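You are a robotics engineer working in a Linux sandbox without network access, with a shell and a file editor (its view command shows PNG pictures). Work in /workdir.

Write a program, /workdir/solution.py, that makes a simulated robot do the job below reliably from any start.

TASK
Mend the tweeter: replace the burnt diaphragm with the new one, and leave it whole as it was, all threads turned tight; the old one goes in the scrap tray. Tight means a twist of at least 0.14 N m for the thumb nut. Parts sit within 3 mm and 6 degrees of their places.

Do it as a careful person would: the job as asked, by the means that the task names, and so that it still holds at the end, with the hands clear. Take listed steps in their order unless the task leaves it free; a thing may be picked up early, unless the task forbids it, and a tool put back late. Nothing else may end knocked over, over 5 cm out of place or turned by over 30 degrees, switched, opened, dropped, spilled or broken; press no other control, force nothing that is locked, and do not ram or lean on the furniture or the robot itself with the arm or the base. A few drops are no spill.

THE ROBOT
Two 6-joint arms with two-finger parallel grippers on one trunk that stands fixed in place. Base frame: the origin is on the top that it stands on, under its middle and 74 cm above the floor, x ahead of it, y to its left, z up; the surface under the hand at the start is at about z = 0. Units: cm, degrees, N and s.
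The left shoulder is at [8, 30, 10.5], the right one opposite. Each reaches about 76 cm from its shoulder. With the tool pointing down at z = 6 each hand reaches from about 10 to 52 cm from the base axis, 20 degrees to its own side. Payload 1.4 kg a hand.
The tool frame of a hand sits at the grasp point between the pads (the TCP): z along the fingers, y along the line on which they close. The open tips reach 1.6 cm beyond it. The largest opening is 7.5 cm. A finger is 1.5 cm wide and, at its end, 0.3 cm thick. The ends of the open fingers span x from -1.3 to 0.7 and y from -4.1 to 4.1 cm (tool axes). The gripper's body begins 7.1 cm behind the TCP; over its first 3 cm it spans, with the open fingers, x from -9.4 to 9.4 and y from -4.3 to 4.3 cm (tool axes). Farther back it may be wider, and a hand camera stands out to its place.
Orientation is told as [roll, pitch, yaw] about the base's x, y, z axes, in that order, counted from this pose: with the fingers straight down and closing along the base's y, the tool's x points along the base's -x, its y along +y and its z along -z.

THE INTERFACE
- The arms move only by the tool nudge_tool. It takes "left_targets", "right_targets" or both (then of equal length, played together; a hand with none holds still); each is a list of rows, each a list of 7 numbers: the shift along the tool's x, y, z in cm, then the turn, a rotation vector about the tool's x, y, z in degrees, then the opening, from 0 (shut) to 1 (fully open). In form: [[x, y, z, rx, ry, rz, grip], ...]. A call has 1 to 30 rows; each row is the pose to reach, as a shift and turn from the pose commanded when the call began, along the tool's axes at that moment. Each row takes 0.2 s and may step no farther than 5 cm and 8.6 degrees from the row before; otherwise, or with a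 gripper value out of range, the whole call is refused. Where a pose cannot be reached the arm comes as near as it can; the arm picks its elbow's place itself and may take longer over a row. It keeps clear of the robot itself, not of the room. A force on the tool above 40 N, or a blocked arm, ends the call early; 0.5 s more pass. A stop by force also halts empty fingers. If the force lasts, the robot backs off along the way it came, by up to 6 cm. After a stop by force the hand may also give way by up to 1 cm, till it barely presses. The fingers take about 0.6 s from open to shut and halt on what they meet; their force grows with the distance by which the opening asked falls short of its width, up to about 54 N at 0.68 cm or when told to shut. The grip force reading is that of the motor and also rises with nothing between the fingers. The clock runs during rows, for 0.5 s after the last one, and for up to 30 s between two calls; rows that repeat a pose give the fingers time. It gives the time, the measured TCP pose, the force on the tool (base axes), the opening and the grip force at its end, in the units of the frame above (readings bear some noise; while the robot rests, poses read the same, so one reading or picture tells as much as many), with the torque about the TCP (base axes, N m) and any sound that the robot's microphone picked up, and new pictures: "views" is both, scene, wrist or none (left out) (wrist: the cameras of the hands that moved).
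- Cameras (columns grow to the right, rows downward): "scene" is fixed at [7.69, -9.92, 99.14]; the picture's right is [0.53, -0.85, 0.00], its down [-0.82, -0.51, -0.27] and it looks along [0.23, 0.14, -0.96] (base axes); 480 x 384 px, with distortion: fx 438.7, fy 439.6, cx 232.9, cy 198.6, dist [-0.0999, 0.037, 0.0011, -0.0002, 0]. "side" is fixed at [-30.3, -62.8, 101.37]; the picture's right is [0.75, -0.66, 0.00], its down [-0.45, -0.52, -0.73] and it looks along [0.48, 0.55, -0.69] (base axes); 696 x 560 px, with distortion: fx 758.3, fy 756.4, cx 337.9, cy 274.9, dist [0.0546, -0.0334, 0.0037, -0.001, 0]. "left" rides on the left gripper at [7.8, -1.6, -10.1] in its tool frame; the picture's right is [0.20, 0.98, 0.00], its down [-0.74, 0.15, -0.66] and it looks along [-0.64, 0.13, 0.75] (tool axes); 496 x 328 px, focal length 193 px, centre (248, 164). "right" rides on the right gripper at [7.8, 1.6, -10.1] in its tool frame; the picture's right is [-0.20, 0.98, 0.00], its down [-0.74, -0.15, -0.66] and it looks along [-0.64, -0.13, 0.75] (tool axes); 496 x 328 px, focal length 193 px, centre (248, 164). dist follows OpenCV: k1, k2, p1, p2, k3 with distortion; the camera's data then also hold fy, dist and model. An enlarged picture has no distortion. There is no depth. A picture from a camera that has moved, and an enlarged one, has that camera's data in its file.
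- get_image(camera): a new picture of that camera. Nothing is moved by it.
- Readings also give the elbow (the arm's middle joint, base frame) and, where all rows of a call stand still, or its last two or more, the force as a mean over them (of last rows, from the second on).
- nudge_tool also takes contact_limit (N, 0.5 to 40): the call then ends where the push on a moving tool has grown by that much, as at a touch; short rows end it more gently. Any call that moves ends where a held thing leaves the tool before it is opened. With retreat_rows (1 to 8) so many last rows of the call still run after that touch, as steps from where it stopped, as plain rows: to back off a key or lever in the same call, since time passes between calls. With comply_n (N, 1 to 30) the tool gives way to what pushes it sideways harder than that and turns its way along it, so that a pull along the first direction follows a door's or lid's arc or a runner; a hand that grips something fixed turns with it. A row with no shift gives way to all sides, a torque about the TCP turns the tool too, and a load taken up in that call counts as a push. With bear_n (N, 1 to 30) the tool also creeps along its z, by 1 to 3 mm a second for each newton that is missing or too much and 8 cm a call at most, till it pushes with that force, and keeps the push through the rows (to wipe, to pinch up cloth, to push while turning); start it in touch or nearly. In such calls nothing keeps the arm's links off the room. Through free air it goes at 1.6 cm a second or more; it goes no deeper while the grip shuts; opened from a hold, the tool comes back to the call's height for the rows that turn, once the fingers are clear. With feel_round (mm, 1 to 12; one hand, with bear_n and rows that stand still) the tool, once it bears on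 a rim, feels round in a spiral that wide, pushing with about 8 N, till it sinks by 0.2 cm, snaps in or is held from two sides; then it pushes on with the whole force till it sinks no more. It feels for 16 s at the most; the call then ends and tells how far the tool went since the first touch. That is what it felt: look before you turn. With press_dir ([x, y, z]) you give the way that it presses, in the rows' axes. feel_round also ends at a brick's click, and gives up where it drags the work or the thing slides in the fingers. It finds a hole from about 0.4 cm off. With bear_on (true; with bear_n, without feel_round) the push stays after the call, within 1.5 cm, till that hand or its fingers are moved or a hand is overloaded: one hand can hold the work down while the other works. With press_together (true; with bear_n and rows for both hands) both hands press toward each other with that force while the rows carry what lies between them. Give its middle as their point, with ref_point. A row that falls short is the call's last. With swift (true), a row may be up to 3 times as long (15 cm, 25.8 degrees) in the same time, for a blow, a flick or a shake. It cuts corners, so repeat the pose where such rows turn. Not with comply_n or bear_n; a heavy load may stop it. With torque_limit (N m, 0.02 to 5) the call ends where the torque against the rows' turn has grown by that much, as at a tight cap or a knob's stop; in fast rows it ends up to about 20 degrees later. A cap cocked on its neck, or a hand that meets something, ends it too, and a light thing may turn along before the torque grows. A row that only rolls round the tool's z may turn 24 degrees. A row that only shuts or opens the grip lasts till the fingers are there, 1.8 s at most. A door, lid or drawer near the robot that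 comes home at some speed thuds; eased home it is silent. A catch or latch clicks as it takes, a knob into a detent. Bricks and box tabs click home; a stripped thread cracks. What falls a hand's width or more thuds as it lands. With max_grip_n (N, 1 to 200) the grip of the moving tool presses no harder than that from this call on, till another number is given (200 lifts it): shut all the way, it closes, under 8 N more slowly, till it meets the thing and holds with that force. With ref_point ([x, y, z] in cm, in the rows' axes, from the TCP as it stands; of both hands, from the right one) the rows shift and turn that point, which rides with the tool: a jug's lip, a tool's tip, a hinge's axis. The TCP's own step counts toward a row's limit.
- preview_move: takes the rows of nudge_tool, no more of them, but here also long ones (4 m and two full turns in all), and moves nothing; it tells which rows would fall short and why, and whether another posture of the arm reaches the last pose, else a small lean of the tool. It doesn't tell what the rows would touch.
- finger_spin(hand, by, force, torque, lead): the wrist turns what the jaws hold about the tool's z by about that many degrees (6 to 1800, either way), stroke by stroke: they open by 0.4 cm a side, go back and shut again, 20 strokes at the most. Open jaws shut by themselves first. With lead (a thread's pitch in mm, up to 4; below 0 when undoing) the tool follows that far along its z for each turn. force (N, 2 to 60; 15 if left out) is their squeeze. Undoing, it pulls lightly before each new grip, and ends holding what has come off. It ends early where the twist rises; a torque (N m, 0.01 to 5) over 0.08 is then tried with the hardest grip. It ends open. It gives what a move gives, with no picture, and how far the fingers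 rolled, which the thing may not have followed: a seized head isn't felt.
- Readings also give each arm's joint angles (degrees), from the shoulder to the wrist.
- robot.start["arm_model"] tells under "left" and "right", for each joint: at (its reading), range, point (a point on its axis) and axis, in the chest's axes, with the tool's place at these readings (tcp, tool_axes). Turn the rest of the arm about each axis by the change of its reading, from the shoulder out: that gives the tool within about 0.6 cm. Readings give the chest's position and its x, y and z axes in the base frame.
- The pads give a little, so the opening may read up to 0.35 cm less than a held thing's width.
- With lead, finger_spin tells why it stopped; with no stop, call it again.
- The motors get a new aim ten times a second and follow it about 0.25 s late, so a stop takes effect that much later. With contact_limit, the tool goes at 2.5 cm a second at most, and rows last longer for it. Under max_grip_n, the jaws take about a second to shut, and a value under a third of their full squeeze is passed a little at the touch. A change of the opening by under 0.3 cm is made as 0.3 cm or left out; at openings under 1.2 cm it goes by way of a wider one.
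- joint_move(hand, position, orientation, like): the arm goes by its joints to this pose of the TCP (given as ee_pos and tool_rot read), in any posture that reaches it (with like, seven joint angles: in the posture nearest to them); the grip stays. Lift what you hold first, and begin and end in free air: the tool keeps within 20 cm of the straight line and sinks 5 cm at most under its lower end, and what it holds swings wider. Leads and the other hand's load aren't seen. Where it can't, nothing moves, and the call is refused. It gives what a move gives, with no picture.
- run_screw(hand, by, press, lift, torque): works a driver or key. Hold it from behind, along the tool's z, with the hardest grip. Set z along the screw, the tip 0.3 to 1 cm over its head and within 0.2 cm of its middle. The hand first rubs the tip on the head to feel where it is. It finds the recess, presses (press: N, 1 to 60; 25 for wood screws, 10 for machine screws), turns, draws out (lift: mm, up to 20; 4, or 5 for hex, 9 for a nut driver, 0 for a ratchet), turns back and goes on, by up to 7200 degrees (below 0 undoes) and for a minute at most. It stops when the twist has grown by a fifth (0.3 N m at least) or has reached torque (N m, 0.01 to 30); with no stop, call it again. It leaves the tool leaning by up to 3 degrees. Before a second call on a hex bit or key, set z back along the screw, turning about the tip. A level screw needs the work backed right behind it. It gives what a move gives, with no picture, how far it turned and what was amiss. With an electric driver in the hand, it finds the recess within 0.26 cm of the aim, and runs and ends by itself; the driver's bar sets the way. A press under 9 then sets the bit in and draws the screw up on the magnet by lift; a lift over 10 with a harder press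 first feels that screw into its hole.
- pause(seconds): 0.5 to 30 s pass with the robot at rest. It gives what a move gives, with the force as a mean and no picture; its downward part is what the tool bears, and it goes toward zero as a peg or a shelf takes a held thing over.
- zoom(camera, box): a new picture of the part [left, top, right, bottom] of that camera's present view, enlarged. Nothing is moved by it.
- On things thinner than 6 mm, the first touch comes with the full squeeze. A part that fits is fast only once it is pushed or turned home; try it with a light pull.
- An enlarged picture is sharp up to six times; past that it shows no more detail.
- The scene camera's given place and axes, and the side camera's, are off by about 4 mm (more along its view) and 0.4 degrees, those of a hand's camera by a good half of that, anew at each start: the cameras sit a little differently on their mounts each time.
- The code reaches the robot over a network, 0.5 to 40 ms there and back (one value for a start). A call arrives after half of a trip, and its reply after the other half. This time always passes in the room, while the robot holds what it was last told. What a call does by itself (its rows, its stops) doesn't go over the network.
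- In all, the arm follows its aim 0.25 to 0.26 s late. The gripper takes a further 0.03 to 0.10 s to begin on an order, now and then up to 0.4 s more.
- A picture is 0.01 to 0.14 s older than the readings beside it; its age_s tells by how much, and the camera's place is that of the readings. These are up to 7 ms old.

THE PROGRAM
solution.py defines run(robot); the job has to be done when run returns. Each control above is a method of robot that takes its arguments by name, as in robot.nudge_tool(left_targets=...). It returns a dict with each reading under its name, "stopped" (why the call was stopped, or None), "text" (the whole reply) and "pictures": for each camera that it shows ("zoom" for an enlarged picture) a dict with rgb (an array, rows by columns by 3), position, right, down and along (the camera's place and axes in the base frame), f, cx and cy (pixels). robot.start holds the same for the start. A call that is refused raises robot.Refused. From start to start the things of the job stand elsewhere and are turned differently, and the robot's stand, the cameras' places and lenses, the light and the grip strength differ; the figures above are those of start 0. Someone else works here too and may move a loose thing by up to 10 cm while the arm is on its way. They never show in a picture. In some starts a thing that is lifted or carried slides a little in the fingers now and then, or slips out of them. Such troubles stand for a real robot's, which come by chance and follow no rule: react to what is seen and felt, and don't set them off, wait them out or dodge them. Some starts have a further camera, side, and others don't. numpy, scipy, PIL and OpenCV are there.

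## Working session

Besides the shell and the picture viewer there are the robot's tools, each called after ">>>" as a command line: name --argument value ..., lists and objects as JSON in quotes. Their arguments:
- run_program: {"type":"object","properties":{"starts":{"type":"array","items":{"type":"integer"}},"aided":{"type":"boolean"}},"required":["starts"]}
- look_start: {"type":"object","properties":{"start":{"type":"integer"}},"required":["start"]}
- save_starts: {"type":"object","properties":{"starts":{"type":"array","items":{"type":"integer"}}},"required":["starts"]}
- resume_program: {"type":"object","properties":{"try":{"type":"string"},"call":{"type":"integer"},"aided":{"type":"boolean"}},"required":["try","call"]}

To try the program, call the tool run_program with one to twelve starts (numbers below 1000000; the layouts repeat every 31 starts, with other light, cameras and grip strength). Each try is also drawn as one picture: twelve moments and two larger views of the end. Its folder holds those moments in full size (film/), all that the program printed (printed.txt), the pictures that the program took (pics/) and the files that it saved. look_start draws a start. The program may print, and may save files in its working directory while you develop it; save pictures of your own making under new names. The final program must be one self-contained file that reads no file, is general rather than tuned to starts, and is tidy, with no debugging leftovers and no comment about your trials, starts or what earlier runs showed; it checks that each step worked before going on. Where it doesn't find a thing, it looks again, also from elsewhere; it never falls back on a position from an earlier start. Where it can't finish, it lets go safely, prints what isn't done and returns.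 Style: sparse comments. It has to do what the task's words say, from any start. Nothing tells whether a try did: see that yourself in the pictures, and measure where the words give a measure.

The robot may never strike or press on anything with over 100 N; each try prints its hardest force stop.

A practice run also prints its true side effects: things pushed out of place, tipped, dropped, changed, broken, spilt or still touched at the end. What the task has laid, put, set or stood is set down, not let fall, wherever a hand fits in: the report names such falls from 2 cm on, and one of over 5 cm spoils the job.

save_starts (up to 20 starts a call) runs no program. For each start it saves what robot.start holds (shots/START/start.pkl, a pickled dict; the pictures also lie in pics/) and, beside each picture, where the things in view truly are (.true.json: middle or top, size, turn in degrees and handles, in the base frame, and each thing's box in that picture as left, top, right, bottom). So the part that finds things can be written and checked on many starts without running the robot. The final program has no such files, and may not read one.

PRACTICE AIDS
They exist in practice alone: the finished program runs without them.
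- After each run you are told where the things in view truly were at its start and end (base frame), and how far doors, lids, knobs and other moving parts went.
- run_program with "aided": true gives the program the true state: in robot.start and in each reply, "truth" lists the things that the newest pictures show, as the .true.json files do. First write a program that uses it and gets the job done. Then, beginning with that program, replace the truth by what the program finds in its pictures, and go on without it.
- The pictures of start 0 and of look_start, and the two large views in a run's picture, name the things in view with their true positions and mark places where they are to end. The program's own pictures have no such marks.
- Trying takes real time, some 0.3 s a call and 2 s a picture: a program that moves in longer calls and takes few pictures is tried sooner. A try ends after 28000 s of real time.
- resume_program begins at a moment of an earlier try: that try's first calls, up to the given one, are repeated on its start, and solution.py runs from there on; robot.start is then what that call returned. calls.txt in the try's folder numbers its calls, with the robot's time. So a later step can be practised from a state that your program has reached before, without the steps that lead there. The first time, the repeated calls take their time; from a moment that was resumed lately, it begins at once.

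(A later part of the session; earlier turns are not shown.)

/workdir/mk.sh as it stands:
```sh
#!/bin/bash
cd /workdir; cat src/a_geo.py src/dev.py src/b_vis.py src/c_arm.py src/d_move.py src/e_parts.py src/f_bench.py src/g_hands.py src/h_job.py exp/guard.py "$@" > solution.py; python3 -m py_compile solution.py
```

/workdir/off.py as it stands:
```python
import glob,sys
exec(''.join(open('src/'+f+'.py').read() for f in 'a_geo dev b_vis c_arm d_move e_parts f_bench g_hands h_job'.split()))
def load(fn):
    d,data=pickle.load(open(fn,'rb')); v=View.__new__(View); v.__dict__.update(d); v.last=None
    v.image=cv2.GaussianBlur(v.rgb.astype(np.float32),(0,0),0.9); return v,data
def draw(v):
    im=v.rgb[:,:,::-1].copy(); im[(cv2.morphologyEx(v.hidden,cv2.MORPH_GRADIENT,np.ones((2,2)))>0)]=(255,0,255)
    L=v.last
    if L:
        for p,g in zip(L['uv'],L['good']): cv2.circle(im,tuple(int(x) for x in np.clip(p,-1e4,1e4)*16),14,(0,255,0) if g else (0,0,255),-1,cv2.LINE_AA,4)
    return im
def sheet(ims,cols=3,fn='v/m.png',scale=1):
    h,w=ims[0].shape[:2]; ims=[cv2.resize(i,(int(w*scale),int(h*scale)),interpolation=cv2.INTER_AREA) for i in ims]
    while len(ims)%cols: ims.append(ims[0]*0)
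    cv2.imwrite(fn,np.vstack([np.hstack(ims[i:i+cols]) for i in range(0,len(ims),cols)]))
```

```bash
cd /workdir && cat src/f_bench.py
```

```text
# ---------------------------------------------------------------- the bench

class Bench:
    """What is known of the things on the bench, and the ways between them."""

    def __init__(self, robot):
        self.rig = Rig(robot)
        self.arms = [Arm(self.rig, side) for side in MOUNTS]
        self.cameras = [FixedCamera(self.rig, name, self.arms) for name in self.rig.lenses if name not in MOUNTS]
        self.old, self.new = diaphragm('burnt diaphragm'), diaphragm('new diaphragm')
        self.new.lose(None)
        self.cover, self.nuts = back_cover(), [thumb_nut(k) for k in range(3)]
        self.parts = [self.old, self.new, self.cover, *self.nuts]
        self.tweeter, self.located, self.tray = pose(), False, None
        self.bare, self.far_edge = np.zeros(GRID.shape[:2], bool), np.inf
        self.fixtures = drum(8, 0, 20, IRON) + [drum(7, 0, 22, IRON, 0, (*arm.chain.foot, 0))[0] for arm in self.arms]
        self.active = self.main = self.arms[0]
        self.scrapped = self.inspected = False

    def home(self, part):
        return self.tweeter @ part.seat

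    def on_tweeter(self, part):
        return part.pose is not None and apply(part.pose, part.points)[:, 2].max() > PLATE_Z

    def in_tray(self, part):
        if part.pose is None or self.tray is None:
            return False
        x, y, z = apply(inv(self.tray) @ part.pose, part.pivot)
        return bool((np.abs([x, y]) < TRAY / 2 - 1.5).all() and z < TRAY_RIM)

    def nearest(self, point):
        return sorted(self.arms, key=lambda arm: length(arm.chain.foot - point[:2]))

    def shape(self):
        """The tweeter with the parts that are on it."""
        shape = MAGNET + SEAT + POSTS
        for part in self.parts:
            if part.mounted:
                shape = shape + lifted(part.shape, (inv(self.tweeter) @ part.pose)[:3, 3])
        return shape

    def obstacles(self, skip=None):
        things = [(self.fixtures, pose()), (MAGNET + POSTS, self.tweeter), (TRAY_WALLS, self.tray)]
        things += [(part.shape, part.pose) for part in self.parts if part is not skip]
        if self.cover.pose is None and self.cover.held is None:
            things.append((drum(6, 0, 13.8, BLUE), self.tweeter))
        return np.vstack([placed(shape, T) for shape, T in things if T is not None])

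    def room(self, gap, load=None, skip=None, level=-np.inf):
        """A function that tells the hand's clearance. The fingers may come near what is below level."""
        drums, cloud = self.obstacles(skip), hand_points(gap)
        high = drums[drums[:, 4] > level]
        if load is not None:
            cloud = np.r_[apply(load.held, load.points), cloud]

        def clearance(T, floor=BOARD_Z):
            points = apply(T, cloud)
            body = points[-len(BODY):]
            behind_board = (self.far_edge + 0.5 + 0.45 * points[:, 2] - points[:, 0]).min()
            lowest = (body if level > -np.inf else points)[:, 2].min()
            return min(distance(points, high), distance(body, drums), lowest - floor, behind_board)
        return clearance

    def travel(self, arm, goal):
        path = route(arm, goal, self.room(arm.gap, arm.load), 2.5 if arm.load else 3.5)
        if path is None:
            raise Trouble('there is no free way for the hand')
        log('travel', arm.side, len(path), goal[:3, 3], max(T[2, 3] for T in path))  #DEV
        for k in range(0, len(path) - 1, 28):
            if arm.follow(path[k:k + 29]):
                raise Trouble('the hand was stopped on its way')

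    def aloft(self, arm, bearing, radius, z):
        """Take the hand to this place around the arm's foot; bearing counts outward."""
        bearing = bearing * np.sign(arm.chain.foot[1])
        place = np.r_[arm.chain.foot, z] + turn([0, 0, bearing]) @ [radius, 0, 0]
        goal = within_reach(arm, pose(place, downward(bearing, 15)))
        if length(between(arm.pose, goal)[:3]) > 4:
            self.travel(arm, goal)

    def retire(self, arm):
        self.aloft(arm, 60, 32, 15)

    def wake(self, arm):
        if arm is not self.active:
            self.retire(self.active)
            self.active = arm

    def face(self, arm, point, aside=0):
        """Bring the hand's camera near this point, if it can get there."""
        room = self.room(arm.gap, arm.load)
        for far, lean in ((far, lean) for far in (8.5, 11, 14) for lean in range(10, 61, 5)):
            R = downward(arm.bearing(point) + aside, lean)
            T = pose(point - far * R[:, 2], R)
            if arm.slack(T) > 4 and room(T) > 3.5:
                self.wake(arm)
                self.travel(arm, T)
                return True
        return False


class Eyes(Bench):
    """Finding things and measuring where they are."""

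    def surveys(self):
        """Cameras that overlook the bench: the fixed ones, then each hand's from several places."""
        for arm in self.arms:
            self.retire(arm)
        yield self.cameras
        for arm in sorted(self.arms, key=lambda arm: arm is not self.active):
            for bearing in (-50, -20, 10):
                self.wake(arm)
                self.aloft(arm, bearing, 22, 20)
                yield [arm]
            for aside in (70, -70) if self.located else ():
                if self.face(arm, apply(self.tweeter, [0, 0, 9]), aside):
                    yield [arm]

    def candidates(self, material, heights, radii, least, near=None, hidden=()):
        """Camera and place of each patch that may be the thing. heights: on the board, then on the tweeter."""
        tried = []
        for eyes in self.surveys():
            found = []
            for eye in eyes:
                view = eye.look()
                for view in [view] if near is None or eye in self.arms else [view, eye.look(around(near, 13, 4))]:
                    for shape, T in hidden:
                        view.hide_shape(shape, inv(view.pose) @ T, 0.03)
                    found += [(contrast, point, eye) for z in heights
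                              for contrast, point in view.patches(material, z, radii, least)
                              if point[0] < self.far_edge + 2.5
                              and (z == heights[0] or length(point[:2] - self.tweeter[:2, 3]) < 7)]
                    log('R patches', material, [(round(float(f[0]), 2), f[1]) for f in found if f[2] is eye][-6:], snap(view, 'survey', material))  #DEV
            before = len(tried)
            for _, point, eye in sorted(found, key=lambda patch: -patch[0]):
                if len(tried) < before + 4 and sum(length(point - other) < 2 for other in tried) < 2:
                    tried.append(point)
                    yield eye, point

    def find_tweeter(self):
        radius, z, reach = (3.6, 9.0, 2.5) if self.cover.mounted else (5.2, PLATE_Z, 0)
        for eye, point in self.candidates(BLUE, [z], (0, radius, radius + 1.2), 0.12):
            view = eye.look(around(point, 8, 3))
            guesses = [upright(point * [1, 1, 0], heading_of(self.tweeter) + yaw) for yaw in (0, 30, 60, -30)]
            T, share = view.match(self.shape(), guesses, BLUE, reach, [1, 1, 0.05, 0.2, 0.2, 15], (0, 0, 8), 1.0)
            log('R tweeter', share, T[:3, 3], heading_of(T), snap(view, 'tweeter', point))  #DEV
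            if share > 0.5:
                break
        else:
            raise Trouble('the tweeter is nowhere to be seen')
        T = upright(T[:3, 3] * [1, 1, 0], heading_of(T))
        for part in self.parts:
            if part.mounted:
                part.pose = T @ inv(self.tweeter) @ part.pose
        self.tweeter, self.located, self.main = T, True, self.nearest(T[:3, 3])[0]
        self.bare[:] = False
        for eye in self.cameras:
            self.map_board(eye)

    def map_board(self, eye):
        """Add what this camera shows of the bare board around the tweeter."""
        view = eye.look()
        view.hide_shape(self.shape(), inv(view.pose) @ self.tweeter, 0.03)
        beside = np.abs(np.linalg.norm(GRID - self.tweeter[:2, 3], axis=2) - 10) < 3
        bare = cv2.morphologyEx(np.uint8(view.like(beside)[0]), cv2.MORPH_OPEN, np.ones((5, 5))) | self.bare
        regions = cv2.connectedComponents(bare)[1]
        self.bare = regions == 1 + np.bincount(regions[beside], minlength=2)[1:].argmax()
        if self.bare.sum() * CELL ** 2 > 300:
            self.far_edge = max(np.percentile(GRID[self.bare][:, 0], 99.5), self.tweeter[0, 3] + 9)
        log('R board', self.far_edge - self.tweeter[0, 3], self.bare.sum() * CELL ** 2, snap(view, 'board', self.tweeter)); cv2.imwrite('bare.png', np.uint8(self.bare) * 255)  #DEV

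    def rule_out(self, point, radius, cells=True):
        self.bare &= ~(cells & (np.linalg.norm(GRID - point[:2], axis=2) < radius))

    def is_bare(self, arm, point, radius):
        """Look whether the board is still bare around this point."""
        view = arm.look()
        view.hide_shape(self.shape(), inv(view.pose) @ self.tweeter)
        alike, shown = view.like(self.bare)
        near = np.linalg.norm(GRID - point[:2], axis=2) < radius
        covered = cv2.morphologyEx(np.uint8(self.bare & shown & ~alike), cv2.MORPH_OPEN, np.ones((3, 3))) > 0
        log('R bare', (covered & near).sum(), (shown & near).sum(), near.sum(), snap(view, 'bare', point, radius, self.bare))  #DEV
        if (covered & near).sum() * CELL ** 2 < 0.8:
            return True
        self.rule_out(point, radius + 4, covered)
        return False

    def see_tray(self, eye, guesses):
        """Look for the tray near these poses."""
        view = eye.look()
        T, _, share = max((view.fill(TRAY_BOX, T, BRASS) for T in guesses), key=lambda result: result[1])
        log('R tray', share, T[:3, 3], heading_of(T), snap(view, 'tray', T))  #DEV
        self.tray = T if share > 0.6 else None
        return self.tray is not None

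    def find_tray(self):
        for eye, point in self.candidates(BRASS, [BOARD_Z + 1.7], (0, 5, 8), 0.1):
            if self.see_tray(eye, [upright([*point[:2], BOARD_Z], yaw) for yaw in (0, 45, 90, 135)]):
                return
        raise Trouble('the scrap tray is nowhere to be seen')

    def whereabouts(self, part, hidden):
        """Places where a lost part may lie."""
        middle = part.pivot[2] - part.points[:, 2].min()
        near = None if part.last is None else np.r_[part.last[:2, 3], BOARD_Z + middle]
        if near is not None and length(near[:2] - self.home(part)[:2, 3]) < 1.5:
            yield apply(self.home(part), part.pivot)
        elif near is not None and part.last[2, 3] < LOOSE_Z:
            yield near
        heights = [BOARD_Z + middle, PLATE_Z + middle + 1]
        for _, point in self.candidates(part.material, heights, part.patch, 0.05, near, hidden):
            yield point

    def find(self, part):
        """Look for a loose part, and tell it from other things by a close picture."""
        hidden = [(other.shape, other.pose) for other in self.parts
                  if other.pose is not None and other.material == part.material]
        hidden += [(TRAY_WALLS + drum(6, 0, 1, BRASS), self.tray)] * (part in self.nuts)
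        for k, point in enumerate(self.whereabouts(part, hidden)):
            asides = np.roll([0, 55, -55], k + part.misses)
            if not any(self.face(arm, point, aside) for arm in self.nearest(point) for aside in asides):
                continue
            view = self.active.look(around(point, part.radius + 2.5))
            for shape, T in hidden:
                view.hide_shape(shape, inv(view.pose) @ T, 0.03)
            T, share = view.match(part.shape, part.attitudes(point), part.material, 2.5, [1, 1, 1, 12, 12, 12], part.pivot)
            log('R find', part.name, share, apply(T, part.pivot), tilt_of(T), snap(view, 'find', part.name, point))  #DEV
            part.pose = self.examine(self.active, part, T, 0.5) if share > 0.55 else None
            if part.pose is not None:
                off = inv(self.home(part)) @ part.pose
                if part in self.nuts and length(off[:2, 3]) < 0.5 and abs(off[2, 3]) < 1.2 and tilt_of(off) < 20:
                    part.pose, part.mounted = raised(self.home(part), np.clip(off[2, 3], 0, THREAD)), True
                return
        raise Trouble(f'the {part.name} is nowhere to be seen')

    def sight(self, arm, wide=False):
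        """Correct the arm's pose by a picture of the tweeter."""
        shape, middle = self.shape(), (0, 0, 8)
        view = arm.look(around(apply(self.tweeter, middle), 8.5 if wide else 6.3, 2))
        for part in self.parts:
            if self.on_tweeter(part) and not part.mounted:
                view.hide_shape(part.shape, inv(view.pose) @ part.pose)
        T = inv(view.pose) @ self.tweeter
        if wide:
            T = view.slide(shape, T, BLUE, 3.5, middle) if self.cover.mounted else T
            T, share = view.fit(shape, T, [2, 2, 2, 6, 6, 6], (30, 24, 20, 16, 12, 9, 7, 4, 3), middle)
        else:
            spread = np.array([0.3, 0.3, 0.3, 1, 1, 1]) / (3 if arm.load else 1)
            T, share = view.fit(shape, T, spread, (12, 8, 5, 3), middle)
        true = self.tweeter @ inv(T) @ inv(arm.mount)
        log('R sight', arm.side, share, between(arm.pose, true), snap(view, 'tw', T, shape))  #DEV
        if share > 0.55:
            arm.learn(true)
        return share > 0.55

    def register(self, arm):
        if not self.sight(arm):
            self.located = False
            for arm in self.arms:
                arm.sightings = []
            raise Trouble('the tweeter is not where it was')

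    def calibrate(self, arm):
        for aside in (0, 40, -40):
            if (self.face(arm, apply(self.tweeter, [0, 0, 9]), aside) and arm.find_fingertips()
                    and self.sight(arm, wide=True) and self.sight(arm)):
                return self.map_board(arm)
        arm.sightings, self.located = [], False
        raise Trouble(f'the {arm.side} hand does not see the tweeter')

    def examine(self, arm, part, T, reach=1.0):
        """The pose of a part that stands near T, or None."""
        view = arm.look(around(apply(T, part.pivot), part.radius + reach))
        seen, share = view.match(part.shape, [T], part.material, reach, [0.5, 0.5, 0.5, 4, 4, 5], part.pivot)
        log('R exam', part.name, share, between(T @ pose(part.pivot), seen @ pose(part.pivot)), snap(view, 'ex', part.name, T))  #DEV
        if share < 0.55:
            return None
        if tilt_of(seen) < (9 if part in self.nuts else 3):
            return upright(apply(seen, part.pivot) - part.pivot, heading_of(seen))
        return seen

    def in_hand(self, arm):
        """Correct the held part's place in the hand."""
        part = arm.load
        for reach, spread in ((0, [0.15, 0.15, 0.15, 3, 3, 3]), (0.8, [0.5, 0.5, 0.5, 12, 12, 12])):
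            T = arm.pose @ part.held
            view = arm.look(around(apply(T, part.pivot), part.radius + 0.2 + reach, 0.7), at_load=True)
            seen, share = view.match(part.shape, [T], part.material, reach, spread, part.pivot, 0.25 + reach / 4)
            log('R inhand', part.name, share, between(T @ pose(part.pivot), seen @ pose(part.pivot)), snap(view, 'held', part.name, arm.mount, part.held))  #DEV
            if share > 0.6:
                part.held = inv(arm.pose) @ seen
                return
```

```bash
cd /workdir && cat src/g_hands.py src/h_job.py exp/guard.py exp/noside.py
```

```text
# ---------------------------------------------------------------- handling

ROLLS = np.arange(-90, 91, 7.5)
STANDOFF = 4.5


class Hands(Eyes):
    """Taking parts up, carrying them and setting them down."""

    def merits(self, arm, part, T, yaws, lean=None):
        """How well the hand is placed at each yaw on the part standing at T."""
        lowest, fingers = apply(T, part.points)[:, 2].min(), hand_points(part.spread)
        room = self.room(part.spread, skip=part, level=lowest + 0.25 if toppled(T) else T[2, 3] + part.tips - 0.05)
        loose = part.held is None
        rise = part.depth + 1 if T[2, 3] > PLATE_Z - 1 else 2.5
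        favourite = (0, 60, -60)[part.misses % 3]
        merits = np.full(len(yaws), -np.inf)
        for k, yaw in enumerate(yaws):
            G = part.grasp(T, yaw, lean)
            if loose and (0.15 < abs(G[:3, 1] @ T[:3, 2]) < 0.98 or apply(G, fingers)[:, 2].min() < lowest + 0.05):
                continue
            slack = arm.slack(G)
            slack = min(slack, arm.slack(raised(G, rise)) + 1) if slack > 2.5 else slack
            clear = min(room(raised(G, h)) for h in (0, 1.5, 3)) if slack > 2.5 else 0
            if clear > 0.25:
                roll = wrap(yaw - arm.bearing(G[:3, 3]))
                merits[k] = 4 * np.sqrt(min(clear, 2.0)) + 0.15 * min(slack, 8) - abs(roll - favourite) / 60
                merits[k] -= tilt_of(righted(inv(G) @ T)) / 6 if loose and toppled(T) else 0
        return merits

    def plan(self, part, goal=None):
        """Arm, lean and yaw with which the part is best taken up and brought to the goal; None if with none."""
        plans = []
        for arm in self.arms:
            yaws = arm.bearing(part.pose[:3, 3]) + ROLLS
            for lean in LOW_LEANS if toppled(part.pose) else (10, 15, 20, 25, 30, 36):
                merits = self.merits(arm, part, part.pose, yaws, lean)
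                if goal is not None and merits.max() > -np.inf:
                    if part is self.cover:
                        merits += self.merits(arm, part, goal, yaws + heading_of(goal) - heading_of(part.pose), lean)
                    else:
                        ahead = arm.bearing(goal[:3, 3])
                        beyond = moved(goal, turn([0, 0, ahead]) @ [1.2 * (part is self.old), 0, 0])
                        merits += self.merits(arm, part, goal, ahead + ROLLS, lean).max()
                        merits -= 3 * (arm.slack(part.grasp(beyond, ahead, lean)) < 2.5)
                merit = merits.max() - (lean / (40 if toppled(part.pose) else 18)) ** 2
                plans.append((merit + (arm is self.main) + (arm is self.active) / 2, arm, lean, yaws[merits.argmax()]))
        best = max(plans, key=lambda plan: plan[0])
        return best[1:] if best[0] > -np.inf else None

    def poise(self, arm, T):
        """T, turned as it suits the hand that holds the part, and the merit of that."""
        yaws = arm.bearing(T[:3, 3]) + ROLLS
        merits = self.merits(arm, arm.load, T, yaws)
        return arm.load.poised(T, yaws[merits.argmax()]), merits.max()

    def hover(self, arm, G, height=STANDOFF):
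        above = within_reach(arm, raised(G, height))
        if above is None:
            raise Trouble('the hand cannot reach there')
        self.travel(arm, above)

    def confirm(self, arm, part, reach=1.0):
        """Measure the part's place again; how far off it was."""
        if part.mounted:
            self.register(arm)
            return 0.0
        before, part.pose = part.pose, self.examine(arm, part, part.pose, reach)
        if part.pose is None:
            part.lose(before)
            raise Trouble(f'the {part.name} is not where it was')
        return max(length(between(before, part.pose)[:2]), 2 * length(before[:3, 2] - part.pose[:3, 2]))

    def take(self, part, goal=None):
        """Close a hand on the part and lift it; that hand's arm."""
        for _ in range(3):
            plan = self.plan(part, goal) or self.plan(part)
            if plan is None:
                raise Trouble(f'no hand can take the {part.name}')
            arm, lean, yaw = plan
            log('R plan', part.name, arm.side, lean, yaw - arm.bearing(part.pose[:3, 3]))  #DEV
            self.wake(arm)
            arm.fingers(part.spread)
            self.hover(arm, part.grasp(part.pose, yaw, lean))
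            if self.confirm(arm, part, 2.2) < 0.7:
                break
        arm.settle(raised(part.grasp(part.pose, yaw, lean), 1.5), 0.25, 0.8, pace=1.5)
        self.confirm(arm, part)
        for _ in range(2):
            arm.settle(part.grasp(part.pose, yaw, lean), 0.1, 0.7, pace=1)
            if self.confirm(arm, part) < 0.2:
                break
        log('R took', part.name, between(part.grasp(part.pose, yaw, lean), arm.pose))  #DEV
        arm.fingers(0, max_grip_n=part.force)
        self.expect_grip(arm, part)
        rise = part.depth + 1 if self.on_tweeter(part) else 1.5
        self.lift(arm, part, inv(arm.pose) @ part.pose, rise)
        return arm

    def expect_grip(self, arm, part):
        if abs(arm.gap - part.width) > (0.7 if toppled(part.pose) else 0.45):
            part.misses += 1
            part.lose(part.pose)
            arm.fingers(max(part.spread, arm.gap + 0.5))
            raise Trouble(f'the fingers missed the {part.name}')

    def lift(self, arm, part, held, rise):
        arm.load, part.held, part.pose = part, held, None
        part.mounted, part.tightened = False, 0
        arm.grip = arm.gap
        arm.rise(rise, 0.6)
        self.in_hand(arm)

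    def let_go(self, arm, T):
        part, arm.load = arm.load, None
        part.pose, part.held = T, None
        arm.fingers(part.spread)
        arm.rise(2.5, 1.3)

    def set_down(self, arm, T):
        part = arm.load
        self.in_hand(arm)
        arm.settle(raised(T @ inv(part.held), 0.9), 0.2, 1.0)
        for force in (3, 4, 5):
            before = arm.pose[2, 3]
            arm.press(force, 8)
            log('R down', part.name, between(T, arm.pose @ part.held))  #DEV
            if force > 3 and before - arm.pose[2, 3] < 0.15:
                break
        above = (arm.pose @ part.held)[2, 3] - T[2, 3]
        if above > 0.75:
            self.rule_out(T[:3, 3], part.radius)
            raise Trouble(f'something lies under the {part.name}')
        self.let_go(arm, raised(T, above))
        if tilt_of(T) > 5:
            part.lose(T)
        else:
            self.confirm(arm, part)

    def spots(self, arm, part, drums, near):
        """Places on the bare board for the part: first those with room to spare, nearest first."""
        clear = cv2.distanceTransform(np.uint8(self.bare), cv2.DIST_L2, 5)[::5, ::5] * CELL
        wanted = max(part.radius + 0.5, 3)
        places, cramped = GRID[::5, ::5][clear > 0.72 * wanted], clear[clear > 0.72 * wanted] < wanted
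        for k in np.argsort(np.linalg.norm(places - near[:2], axis=1) + 15 * cramped):
            place = np.r_[places[k], 0]
            if (distance(place[None], drums) > part.radius + (1 if part is self.cover else 2.5)
                    and length(places[k] - arm.chain.foot) < 55):
                yield place

    def cover_spot(self, near):
        """An obstacle that keeps room on the board for the cover."""
        arm, cover = self.main, self.cover
        for place in self.spots(arm, cover, self.obstacles(), near):
            T = cover.standing(pose(place), BOARD_Z)
            if self.merits(arm, cover, T, arm.bearing(place) + ROLLS[::3], 10).max() > 5:
                return [[*place[:2], cover.radius + 0.5, 0, LOOSE_Z]]
        return []

    def spot(self, arm):
        """Where the held part is best put aside."""
        part, drums, middle = arm.load, self.obstacles(), self.tweeter[:3, 3]
        inward = turn([0, 0, arm.bearing(middle)]) @ [-1, 0, 0]
        if self.cover.mounted and not self.new.mounted:
            drums = np.vstack([drums, *self.cover_spot(middle + 8 * inward)])
        attitude = part.standing(righted(part.held), BOARD_Z)
        best = None, -np.inf
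        for k, place in enumerate(self.spots(arm, part, drums, (arm.pose @ part.held)[:3, 3] + 2 * inward)):
            best = max(best, self.poise(arm, moved(attitude, place)), key=lambda option: option[1])
            if best[1] > 6 - k / 20:
                break
        if best[0] is None:
            raise Trouble(f'there is no room to put the {part.name} down')
        log('R spot', part.name, best[0][:3, 3] - self.tweeter[:3, 3], tilt_of(best[0]), best[1], k)  #DEV
        return best[0]

    def park(self, arm):
        """Put the held part down on the board."""
        for _ in range(5):
            T = self.spot(arm)
            self.hover(arm, T @ inv(arm.load.held))
            if self.is_bare(arm, T[:3, 3], max(arm.load.radius, 2.2)):
                return self.set_down(arm, T)
        raise Trouble(f'no bare place is seen for the {arm.load.name}')

    def height(self, arm, T):
        """How far the held part is above T, by fresh pictures."""
        self.sight(arm)
        self.in_hand(arm)
        return (arm.pose @ arm.load.held)[2, 3] - T[2, 3]

    def enter(self, arm, T):
        """Slide the held part straight down into its seat T."""
        part = arm.load
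        for attempt in range(4):
            for within in (0.2, 0.06):
                arm.settle(raised(T @ inv(part.held), part.depth + 0.25 + 2 * within), within, 6 * within)
                self.height(arm, T)
            arm.settle(raised(T @ inv(part.held), part.depth + 0.25), 0.05, 0.4, 6)
            log('R above', part.name, between(raised(T, part.depth), arm.pose @ part.held))  #DEV
            arm.shift([0, 0, -0.8], pace=0.2)
            sunk = part.depth - self.height(arm, T)
            log('R enter', part.name, between(raised(T, part.depth), arm.pose @ part.held), arm.value('force'))  #DEV
            if sunk < 0.3 and attempt:
                arm.press(6, 3, feel_round=3)
                sunk = part.depth - self.height(arm, T)
                log('R felt', part.name, between(raised(T, part.depth), arm.pose @ part.held), self.rig.state['stopped'])  #DEV
            if sunk > 0.3:
                break
            arm.shift([0, 0, 1.0])
        else:
            part.misses += 1
            raise Trouble(f'the {part.name} does not enter its seat')
        for height in np.arange(part.depth - 1.3, 0.2, -0.85):
            arm.settle(raised(T @ inv(part.held), height), 0.3, 2, tries=1, pace=0.5)
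        for force in (4, 8):
            arm.press(force, 6)
            height = self.height(arm, T)
            log('R seated', part.name, between(T, arm.pose @ part.held))  #DEV
            if height < 0.2:
                return
        raise Trouble(f'the {part.name} does not go home')

    def sits(self, arm, part, play=0.0):
        """Look whether the part is in its seat, or at most this much above it."""
        T = part.pose
        self.register(arm)
        seen = self.examine(arm, part, T)
        if seen is None:
            return False
        off = inv(self.home(part)) @ seen
        log('R sits', part.name, off[:3, 3], tilt_of(off))  #DEV
        return length(off[:2, 3]) < 0.25 and off[2, 3] < 0.22 + play and tilt_of(off) < 4 + 12 * play


# ---------------------------------------------------------------- the job

TWIST = 0.25


class Job(Hands):
    """The steps of the repair, each chosen by the state of the bench."""

    def sweep(self, arm, nut):
        """Lean, least yaw and greatest yaw of the longest strokes on this nut."""
        top = raised(self.home(nut), 1.7)
        ahead, best = arm.bearing(top[:3, 3]), None
        for lean in (10, 7, 13, 4, 16, 20, 24):
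            ends = []
            for sign in (-1, 1):
                rolls = sign * np.arange(0, 113, 7)
                reached = np.cumprod([arm.slack(nut.grasp(top, ahead + roll, lean)) > 1.5 for roll in rolls]).sum()
                ends.append(ahead + sign * 7 * (reached - 1))
            if ends[1] - ends[0] > (best[2] - best[1] + 15 if best else 50):
                best = lean, *ends
            if best and best[2] - best[1] > 200:
                break
        if best is None:
            raise Trouble(f'the hand cannot turn the {nut.name}')
        log('R sweep', nut.name, best[0], best[1] - ahead, best[2] - ahead)  #DEV
        return best

    def arc(self, nut, lean, start, end, above=0.0, rise=0.0, step=20):
        shares = np.linspace(0, 1, int(abs(end - start) / step) + 2)
        return [nut.grasp(raised(nut.pose, above + rise * u), start + (end - start) * u, lean) for u in shares]

    def straddle(self, arm, nut, lean, yaws):
        """Bring the open fingers over the nut, with a look at each of these yaws."""
        self.wake(arm)
        arm.fingers(nut.spread)
        self.hover(arm, nut.grasp(nut.pose, yaws[0], lean), 2.5)
        self.register(arm)
        arm.settle(nut.grasp(raised(nut.pose, 1.2), yaws[0], lean), 0.2, 1.5, 2)
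        for start, end in zip(yaws, yaws[1:]):
            arm.follow(self.arc(nut, lean, start, end, 1.2), swift=True)
            self.register(arm)

    def swing_back(self, arm, nut, lean, yaw):
        """Open the fingers and roll them round the nut to this yaw."""
        ahead = arm.bearing(nut.pose[:3, 3])
        path = self.arc(nut, lean, ahead + wrap(yaw_of(arm.pose) - ahead), yaw)
        above = raised(path[0], arm.pose[2, 3] - path[0][2, 3])
        arm.follow([above, above, *path], [nut.spread], swift=True)

    def unscrew(self, nut):
        arm = self.main
        lean, low, high = self.sweep(arm, nut)
        self.straddle(arm, nut, lean, (high, (low + high) / 2, low))
        rise = PITCH * (high - low) / 360
        for stroke in range(int(3600 / (high - low))):
            arm.settle(nut.grasp(nut.pose, low, lean), 0.17, 1.5, pace=1)
            path = self.arc(nut, lean, low, high, rise=rise)
            arm.follow([path[0], *path, raised(path[-1], 0.5)], [0], swift=True, max_grip_n=nut.force + 15 * (not stroke))
            self.expect_grip(arm, nut)
            nut.pose = raised(nut.pose, min(rise, self.home(nut)[2, 3] + THREAD - nut.pose[2, 3]))
            log('R stroke', nut.name, stroke, arm.pose[2, 3] - path[-1][2, 3], arm.gap)  #DEV
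            pulled = 0.5
            if arm.pose[2, 3] - path[-1][2, 3] > 0.27:
                arm.shift([0, 0, 0.6])
                self.expect_grip(arm, nut)
                pulled += 0.6
                if arm.pose[2, 3] - path[-1][2, 3] > 0.75:
                    return self.lift(arm, nut, inv(path[-1]) @ nut.pose, 0.3)
            path = self.arc(nut, lean, high, low)
            arm.follow([raised(path[0], pulled), path[0], *path], [0, nut.spread], swift=True)
        raise Trouble(f'the {nut.name} does not come off')

    def screw_down(self, nut, running):
        """Quick strokes while the nut runs, then a slow one to the full twist."""
        arm = self.main
        lean, low, high = self.sweep(arm, nut)
        self.straddle(arm, nut, lean, ((low + high) / 2, high))
        for _ in range(int(3600 / (high - low)) + 4):
            arm.settle(nut.grasp(nut.pose, high, lean), 0.17, 1.5, pace=1)
            if running:
                drop = min(PITCH * (high - low) / 360, nut.pose[2, 3] - self.home(nut)[2, 3])
                path = self.arc(nut, lean, high, low, -0.1, -drop)
                stopped = arm.follow([raised(path[0], 0.1)] * 2 + path[1:], [0], swift=True, torque_limit=0.15, max_grip_n=22)
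                nut.pose = raised(nut.pose, -drop)
            else:
                arm.fingers(0, max_grip_n=45)
                stopped = arm.follow(self.arc(nut, lean, high, max(low, high - 75), step=3), torque_limit=TWIST)
            log('R screw', nut.name, running, yaw_of(arm.pose) - high, arm.value('ft_torque')[2], arm.gap, nut.pose[2, 3], (stopped or '')[:60])  #DEV
            self.expect_grip(arm, nut)
            self.swing_back(arm, nut, lean, high)
            resisted = 'torque' in (stopped or '')
            if resisted and not running:
                arm.rise(1.5, 1.5)
                return True
            running = not resisted
        arm.rise(1.5, 1.5)
        return False

    def tighten(self, nut):
        firm = self.screw_down(nut, running=not nut.tightened)
        nut.pose = self.home(nut)
        if not (firm and self.sits(self.main, nut)):
            self.unscrew(nut)
            raise Trouble(f'the {nut.name} did not run down true')
        nut.tightened += 1

    def put_aside(self, part):
        if part in self.nuts and part.mounted:
            self.unscrew(part)
        else:
            self.take(part)
        self.park(self.active)

    def scrap(self):
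        old = self.old
        rest = old.standing(pose(), TRAY_FLOOR)
        if self.in_tray(old) and (old.misses or not self.plan(old, self.tray @ rest)):
            self.scrapped = True
            return
        arm = self.take(old, self.tray @ rest)
        for _ in range(4):
            before = self.tray
            T, merit = self.poise(arm, self.tray @ rest)
            if merit == -np.inf:
                raise Trouble('the hand cannot reach into the scrap tray')
            self.hover(arm, T @ inv(old.held), 6)
            if not self.see_tray(arm, [self.tray]):
                raise Trouble('the scrap tray is not where it was')
            if length(between(before, self.tray)[:2]) < 0.8:
                self.set_down(arm, self.poise(arm, self.tray @ rest)[0])
                self.scrapped = self.in_tray(old)
                return
        raise Trouble('the scrap tray is not seen clearly')

    def inspect(self):
        """Look whether the tray still stands where the burnt diaphragm was put into it."""
        before = self.tray
        self.find_tray()
        if length(between(before, self.tray)[:2]) > 2:
            self.old.lose(self.tray @ inv(before) @ self.old.pose)
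            self.find(self.old)
            self.scrapped = self.in_tray(self.old)
        self.inspected = self.scrapped

    def fit(self, part):
        play = THREAD if part in self.nuts else 0.0
        T = raised(self.home(part), play)
        arm = self.take(part, T)
        T, merit = (T, self.merits(arm, part, T, [yaw_of(T @ inv(part.held))])[0]) if part is self.cover else self.poise(arm, T)
        if merit == -np.inf:
            raise Trouble(f'the hand cannot bring the {part.name} to its seat')
        self.hover(arm, T @ inv(part.held))
        self.register(arm)
        self.in_hand(arm)
        self.enter(arm, T)
        self.let_go(arm, T)
        part.mounted = True
        if not self.sits(arm, part, play):
            part.lose(T)
            raise Trouble(f'the {part.name} is not in its seat')

    def advance(self):
        """Make sure of where things are, then take the next step."""
        missing = [part for part in self.parts if part.pose is None]
        blind = [arm for arm in self.arms if not arm.sightings]
        if not self.located:
            self.find_tweeter()
        elif self.tray is None and not blind:
            self.find_tray()
        elif self.active.load:
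            self.park(self.active)
        elif blind:
            self.calibrate(min(blind, key=lambda arm: arm is self.main))
        elif missing:
            self.find(missing[0])
        else:
            self.repair()

    def repair(self):
        strays = [part for part in (self.cover, self.new, *self.nuts)
                  if not part.mounted and (self.on_tweeter(part) or toppled(part.pose))]
        free = next((part for part in strays if self.plan(part)), None)
        nuts = sorted(self.nuts, key=lambda nut: length(self.home(nut)[:2, 3] - self.main.chain.foot))
        outermost = next((part for part in (*nuts, self.cover) if part.mounted), None)
        nut = min(self.nuts, key=lambda nut: (nut.tightened, not nut.mounted))
        if free:
            self.put_aside(free)
        elif outermost and (not self.new.mounted or any(map(self.on_tweeter, strays))):
            self.put_aside(outermost)
        elif not self.scrapped:
            self.scrap()
        elif not self.new.mounted:
            self.fit(self.new)
        elif not self.cover.mounted:
            self.fit(self.cover)
        elif not nut.mounted:
            self.fit(nut)
        elif nut.tightened < 2:
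            self.tighten(nut)
        else:
            self.inspect()

    def back_off(self):
        arm = self.active
        if arm.load is None and arm.opening == 0:
            arm.fingers(min(OPEN, arm.gap + 1.4))
        if arm.pose[2, 3] < 14:
            arm.rise(arm.load.depth + 1 if arm.load else 2.5, 0.8)

    def release(self):
        """Put down what is still held: on a bare place, or else on what is below it."""
        arm = self.active
        if arm.load and not attempt(self.park, arm) and arm.load:
            for _ in range(2):
                arm.press(3, 30)
            self.let_go(arm, arm.pose @ arm.load.held)

    def left_undone(self):
        checks = [('the burnt diaphragm is not in the scrap tray', self.scrapped)]
        checks += [(f'the {part.name} is not in place', part.mounted) for part in (self.new, self.cover)]
        checks += [(f'the {nut.name} is not tight', nut.tightened) for nut in self.nuts]
        return [text for text, holds in checks if not holds]


def attempt(step, *args):
    try:
        step(*args)
    except Trouble as trouble:
        print(trouble)
        log('R TROUBLE', trouble)  #DEV
        return False
    return True


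def run(robot):
    job = Job(robot)
    job = restore(robot, BLOB) if 'BLOB' in globals() else Job(Counted(robot))  #DEV
    dev_start(job)  #DEV
    for arm in job.arms:
        attempt(arm.find_fingertips)
    troubles = 0
    for _ in range(100):
        dev_step(job)  #DEV
        if not attempt(job.advance):
            troubles += 1
            attempt(job.back_off)
        if job.inspected or troubles > 12:
            break
    attempt(job.release)
    for arm in job.arms:
        attempt(job.retire, arm)
    undone = job.left_undone()
    print('Not done: ' + '; '.join(undone) if undone else 'The tweeter is mended.')
_run=run
def run(robot):
    try: _run(robot)
    except Exception as e:
        import traceback; log('R CRASH',traceback.format_exc()); print('CRASH',repr(e)[:80])
def dev_start(job): job.cameras=job.cameras[:1] if job.cameras[0].name=='scene' else job.cameras[1:]
```

```bash
cd /workdir && ./mk.sh && cat summ.py && timeout 200 python3 mock.py 10 2>&1 | tail -3; rm -f s[0-9][0-9][0-9]_*.jpg s[0-9][0-9][0-9]_*.pkl log.txt
```

```text
import sys,glob,re,numpy as np
def vec(l): return np.array(re.findall(r'\[([-\d. e+]+)\]',l)[-1].split(),float)
for d in sorted(glob.glob(f'runs/{sys.argv[1]}_start*'),key=lambda d:int(d.split('start')[1])):
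    L=[l.rstrip() for l in open(d+'/log.txt')]; R=[l.split('] R ')[1] for l in L if '] R ' in l]
    g=lambda k:[r for r in R if r.startswith(k)]
    sh=lambda k:[float(re.search(r' (\d\.\d\d) ',r).group(1)) for r in g(k)] or [9]
    st=''.join(str(len([r for r in g('stroke') if f'nut {k}' in r]))+',' for k in (1,2,3))
    sc=' '.join(''.join(('r' if 'True' in r else 's').upper() if 'torque' in r else ('r' if 'True' in r else 's') for r in g('screw') if f'nut {k}' in r).replace('r'*8,'8') for k in (1,2,3))
    slow=[abs(round(float(r.split()[5]))%360-360*(round(float(r.split()[5]))%360>180)) for r in g('screw') if 'False' in r]
    F=max(np.linalg.norm(eval(re.search(r' F (\[.*?\])',l).group(1))) for l in L if ' F [' in l)
    print(d.split('start')[1],'sight %.2f exam %.2f inh %.2f(%d)'%(min(sh('sight')),min(sh('exam')),min(sh('inhand')),sum(s<.6 for s in sh('inhand'))),'str',st,'enter',len(g('enter')),'felt',len(g('felt')),'seated',len(g('seated')),sc,slow,'F %.0f'%F,'sits',np.max([np.abs(vec(r)) for r in g('sits')] or [[0]],0),'reach',sum('out of reach' in l for l in L),'push',sum('the push' in l or 'contact' in l.split('gap')[-1] for l in L),[r[8:] for r in g('TROUBLE')][:4] if len(sys.argv)>2 else len(g('TROUBLE')))
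10 The tweeter is mended.;    short 0 t 389 cpu 25 r10 r10 r10 r10 r10 r10 r10 ['[ -7.7  -25.25   1.2 ]'] [['-91.00', '84.00']]
```

>>> run_program --starts '[41,46,51,55,61,35,47,58]'

```text
start 41: the program ran to its end; ended at 995 s after 617 calls; force stops 0; side effects: none; picture: runs/021_start41/film.png
truly, at the start (base frame, cm): new diaphragm middle [33.4, 5.6, 2.1], turned -32.0 degrees; back cover middle [37.0, -7.5, 8.5], turned -90.0 degrees; thumb nut middle [33.9, -11.5, 9.6], turned -90.0 degrees; thumb nut middle [40.8, -7.5, 9.6], turned -90.0 degrees; thumb nut middle [33.9, -3.5, 9.6], turned -90.0 degrees; scrap tray top [37.1, -20.9, 1.5], turned 4.0 degrees; scrap tray middle [37.1, -20.9, 2.4], turned 4.0 degrees; tweeter magnet middle [36.2, -7.5, 5.6], turned -90.0 degrees; brown job board middle [35.7, -7.5, 1.0], turned -90.0 degrees; tweeter leaflet middle [61.4, -6.8, 13.3], turned -90.0 degrees
truly, at the end (base frame, cm): back cover middle [37.0, -7.5, 8.5], turned -90.0 degrees; thumb nut middle [33.9, -11.5, 9.6], turned -74.0 degrees; thumb nut middle [40.8, -7.5, 9.6], turned 50.0 degrees; thumb nut middle [33.9, -3.5, 9.6], turned -145.0 degrees; burnt diaphragm middle [36.9, -20.4, 2.5], turned -19.0 degrees; scrap tray top [37.1, -20.9, 1.5], turned 4.0 degrees; scrap tray middle [37.1, -20.9, 2.4], turned 4.0 degrees; valve carton middle [21.2, -100.8, 1.2], turned -10.0 degrees
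the thumb nut 2 slipped out of the fingers
The tweeter is mended.

start 46: the program ran to its end; ended at 1019 s after 631 calls; force stops 0; side effects: none; picture: runs/021_start46/film.png
truly, at the start (base frame, cm): new diaphragm middle [24.3, 13.2, 2.1], turned 179.0 degrees; back cover middle [37.0, 7.5, 8.5], turned -90.0 degrees; thumb nut middle [33.9, 3.5, 9.6], turned -90.0 degrees; thumb nut middle [40.8, 7.5, 9.6], turned -90.0 degrees; thumb nut middle [33.9, 11.5, 9.6], turned -90.0 degrees; scrap tray top [40.2, -14.0, 1.5], turned -93.0 degrees; scrap tray middle [40.2, -14.0, 2.4], turned -93.0 degrees; tweeter magnet middle [36.2, 7.5, 5.6], turned -90.0 degrees; brown job board middle [35.7, 7.5, 1.0], turned -90.0 degrees; tweeter leaflet middle [61.3, 5.2, 13.3], turned -90.0 degrees
truly, at the end (base frame, cm): back cover middle [37.0, 7.5, 8.5], turned -90.0 degrees; thumb nut middle [33.9, 3.5, 9.6], turned 51.0 degrees; thumb nut middle [40.8, 7.5, 9.6], turned -174.0 degrees; thumb nut middle [33.9, 11.5, 9.6], turned -156.0 degrees; burnt diaphragm middle [40.9, -14.3, 2.5], turned -60.0 degrees; scrap tray top [40.2, -14.0, 1.5], turned -93.0 degrees; valve carton middle [21.2, -85.8, 1.2], turned -10.0 degrees; brown mailer left inner wall middle [9.7, -95.7, 0.2], turned to -0.0 degrees (shut 90.0, open 0.0)
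truly, parts that move: brown mailer left inner wall turns from 90 (shut) to 0 (open) degrees: -0 at the start, -0 to -0 on the way, -0 at the end
the fingers missed the thumb nut 3
The tweeter is mended.

start 51: the program ran to its end; ended at 970 s after 616 calls; force stops 0; side effects: none; picture: runs/021_start51/film.png
truly, at the start (base frame, cm): new diaphragm middle [25.2, 13.0, 2.1], turned 54.0 degrees; back cover middle [37.0, 7.5, 8.5], turned -90.0 degrees; thumb nut middle [33.9, 3.5, 9.6], turned -90.0 degrees; thumb nut middle [40.8, 7.5, 9.6], turned -90.0 degrees; thumb nut middle [33.9, 11.5, 9.6], turned -90.0 degrees; scrap tray top [40.2, -14.0, 1.5], turned -93.0 degrees; scrap tray middle [40.2, -14.0, 2.4], turned -93.0 degrees; tweeter magnet middle [36.2, 7.5, 5.6], turned -90.0 degrees; brown job board middle [35.7, 7.5, 1.0], turned -90.0 degrees; tweeter leaflet middle [61.8, 4.5, 13.3], turned -91.0 degrees
truly, at the end (base frame, cm): back cover middle [37.0, 7.5, 8.5], turned -90.0 degrees; thumb nut middle [33.9, 3.5, 9.6], turned 120.0 degrees; thumb nut middle [40.8, 7.5, 9.6], turned -131.0 degrees; thumb nut middle [33.9, 11.5, 9.6], turned -150.0 degrees; burnt diaphragm middle [41.1, -14.1, 2.5], turned -60.0 degrees; scrap tray top [40.2, -14.0, 1.5], turned -93.0 degrees; valve carton middle [21.2, -85.8, 1.2], turned -10.0 degrees; brown mailer left inner wall middle [9.7, -95.7, 0.2], turned to -0.0 degrees (shut 90.0, open 0.0)
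truly, parts that move: brown mailer left inner wall turns from 90 (shut) to 0 (open) degrees: -0 at the start, -0 to -0 on the way, -0 at the end
The tweeter is mended.

start 55: the program ran to its end; ended at 994 s after 639 calls; force stops 0; side effects: none; picture: runs/021_start55/film.png
truly, at the start (base frame, cm): new diaphragm middle [45.7, 22.3, 2.1], turned 175.0 degrees; back cover middle [37.0, 7.5, 8.5], turned -90.0 degrees; thumb nut middle [33.9, 3.5, 9.6], turned -90.0 degrees; thumb nut middle [40.8, 7.5, 9.6], turned -90.0 degrees; thumb nut middle [33.9, 11.5, 9.6], turned -90.0 degrees; scrap tray top [40.2, -14.0, 1.5], turned -93.0 degrees; scrap tray middle [40.2, -14.0, 2.4], turned -93.0 degrees; tweeter magnet middle [36.2, 7.5, 5.6], turned -90.0 degrees; brown job board middle [35.7, 7.5, 1.0], turned -90.0 degrees; tweeter leaflet middle [61.7, 5.0, 13.3], turned -89.0 degrees
truly, at the end (base frame, cm): new diaphragm middle [36.2, 7.4, 7.1], turned 179.0 degrees; back cover middle [37.0, 7.5, 8.5], turned -90.0 degrees; thumb nut middle [33.9, 3.5, 9.6], turned 167.0 degrees; thumb nut middle [40.8, 7.5, 9.6], turned -149.0 degrees; thumb nut middle [33.9, 11.5, 9.6], turned -151.0 degrees; burnt diaphragm middle [41.1, -13.9, 2.5], turned -124.0 degrees; scrap tray top [40.2, -14.0, 1.5], turned -93.0 degrees; valve carton middle [21.2, -85.8, 1.2], turned -10.0 degrees; brown mailer left inner wall middle [9.7, -95.7, 0.2], turned to -0.0 degrees (shut 90.0, open 0.0)
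truly, parts that move: brown mailer left inner wall turns from 90 (shut) to 0 (open) degrees: -0 at the start, -0 to -0 on the way, -0 at the end
the back cover is not where it was
The tweeter is mended.

start 61: the program ran to its end; ended at 1138 s after 705 calls; force stops 0; side effects: none; picture: runs/021_start61/film.png
truly, at the start (base frame, cm): new diaphragm middle [27.1, 20.5, 2.1], turned -51.0 degrees; back cover middle [37.0, 7.5, 8.5], turned -90.0 degrees; thumb nut middle [33.9, 3.5, 9.6], turned -90.0 degrees; thumb nut middle [40.8, 7.5, 9.6], turned -90.0 degrees; thumb nut middle [33.9, 11.5, 9.6], turned -90.0 degrees; scrap tray top [40.2, -14.0, 1.5], turned -93.0 degrees; scrap tray middle [40.2, -14.0, 2.4], turned -93.0 degrees; tweeter magnet middle [36.2, 7.5, 5.6], turned -90.0 degrees; brown job board middle [35.7, 7.5, 1.0], turned -90.0 degrees; tweeter leaflet middle [61.8, 7.0, 13.3], turned -92.0 degrees
truly, at the end (base frame, cm): back cover middle [37.0, 7.6, 8.5], turned -90.0 degrees; thumb nut middle [33.9, 3.5, 9.6], turned 161.0 degrees; thumb nut middle [40.8, 7.5, 9.6], turned -148.0 degrees; thumb nut middle [33.9, 11.5, 9.6], turned 150.0 degrees; burnt diaphragm middle [41.0, -14.3, 2.5], turned -125.0 degrees; scrap tray top [40.2, -14.0, 1.5], turned -93.0 degrees; valve carton middle [21.2, -85.8, 1.2], turned -10.0 degrees; brown mailer left inner wall middle [9.7, -95.7, 0.2], turned to -0.0 degrees (shut 90.0, open 0.0)
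truly, parts that move: brown mailer left inner wall turns from 90 (shut) to 0 (open) degrees: -0 at the start, -0 to -0 on the way, -0 at the end
the right hand does not see the tweeter
the right hand does not see the tweeter
the right hand does not see the tweeter
the right hand does not see the tweeter
the right hand does not see the tweeter
the right hand does not see the tweeter
the new diaphragm is not where it was
The tweeter is mended.

start 35: the program ran to its end; ended at 959 s after 608 calls; force stops 0; side effects: none; picture: runs/021_start35/film.png
truly, at the start (base frame, cm): new diaphragm middle [34.2, 13.9, 2.1], turned -29.0 degrees; back cover middle [37.0, -7.5, 8.5], turned -90.0 degrees; thumb nut middle [33.9, -11.5, 9.6], turned -90.0 degrees; thumb nut middle [40.8, -7.5, 9.6], turned -90.0 degrees; thumb nut middle [33.9, -3.5, 9.6], turned -90.0 degrees; scrap tray top [40.2, -29.0, 1.5], turned -93.0 degrees; scrap tray middle [40.2, -29.0, 2.4], turned -93.0 degrees; tweeter magnet middle [36.2, -7.5, 5.6], turned -90.0 degrees; brown job board middle [35.7, -7.5, 1.0], turned -90.0 degrees; tweeter leaflet middle [62.1, -6.6, 13.3], turned -88.0 degrees
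truly, at the end (base frame, cm): back cover middle [37.0, -7.5, 8.5], turned -90.0 degrees; thumb nut middle [33.9, -11.5, 9.6], turned -128.0 degrees; thumb nut middle [40.8, -7.5, 9.6], turned -147.0 degrees; thumb nut middle [33.9, -3.5, 9.6], turned -35.0 degrees; burnt diaphragm middle [40.7, -29.1, 2.5], turned -88.0 degrees; scrap tray top [40.2, -29.0, 1.5], turned -93.0 degrees; scrap tray middle [40.2, -29.0, 2.4], turned -93.0 degrees
The tweeter is mended.

start 47: the program ran to its end; ended at 954 s after 584 calls; force stops 0; side effects: none; picture: runs/021_start47/film.png
truly, at the start (base frame, cm): new diaphragm middle [39.8, 14.2, 2.2], turned 14.0 degrees; back cover middle [32.0, -7.5, 8.5], turned -90.0 degrees; thumb nut middle [28.9, -11.5, 9.6], turned -90.0 degrees; thumb nut middle [35.8, -7.5, 9.6], turned -90.0 degrees; thumb nut middle [28.9, -3.5, 9.6], turned -90.0 degrees; scrap tray top [35.2, -29.0, 1.5], turned -93.0 degrees; scrap tray middle [35.2, -29.0, 2.4], turned -93.0 degrees; tweeter magnet middle [31.2, -7.5, 5.6], turned -90.0 degrees; tweeter leaflet middle [56.5, -9.0, 13.3], turned -90.0 degrees; brown job board middle [30.7, -7.5, 1.0], turned -90.0 degrees
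truly, at the end (base frame, cm): new diaphragm middle [31.3, -7.5, 7.1], turned 25.0 degrees; back cover middle [32.1, -7.5, 8.5], turned -90.0 degrees; thumb nut middle [28.9, -11.5, 9.6], turned -157.0 degrees; thumb nut middle [35.8, -7.5, 9.6], turned -145.0 degrees; thumb nut middle [28.9, -3.5, 9.6], turned -127.0 degrees; burnt diaphragm middle [35.8, -29.1, 2.5], turned -93.0 degrees; scrap tray top [35.2, -29.0, 1.5], turned -93.0 degrees; scrap tray middle [35.2, -29.0, 2.4], turned -93.0 degrees
The tweeter is mended.

start 58: the program ran to its end; ended at 957 s after 597 calls; force stops 0; side effects: none; picture: runs/021_start58/film.png
truly, at the start (base frame, cm): new diaphragm middle [40.3, 10.4, 2.2], turned -115.0 degrees; back cover middle [32.0, -7.5, 8.5], turned -90.0 degrees; thumb nut middle [28.9, -11.5, 9.6], turned -90.0 degrees; thumb nut middle [35.8, -7.5, 9.6], turned -90.0 degrees; thumb nut middle [28.9, -3.5, 9.6], turned -90.0 degrees; scrap tray top [35.2, -29.0, 1.5], turned -93.0 degrees; scrap tray middle [35.2, -29.0, 2.4], turned -93.0 degrees; tweeter magnet middle [31.2, -7.5, 5.6], turned -90.0 degrees; brown job board middle [30.7, -7.5, 1.0], turned -90.0 degrees; tweeter leaflet middle [57.9, -7.5, 13.3], turned -90.0 degrees
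truly, at the end (base frame, cm): new diaphragm middle [31.3, -7.6, 7.1], turned -94.0 degrees; back cover middle [32.0, -7.5, 8.5], turned -91.0 degrees; thumb nut middle [28.9, -11.5, 9.6], turned -140.0 degrees; thumb nut middle [35.8, -7.5, 9.6], turned -157.0 degrees; thumb nut middle [28.9, -3.5, 9.6], turned -128.0 degrees; burnt diaphragm middle [35.8, -29.0, 2.5], turned -86.0 degrees; scrap tray top [35.2, -29.0, 1.5], turned -93.0 degrees; scrap tray middle [35.2, -29.0, 2.4], turned -93.0 degrees
The tweeter is mended.
```

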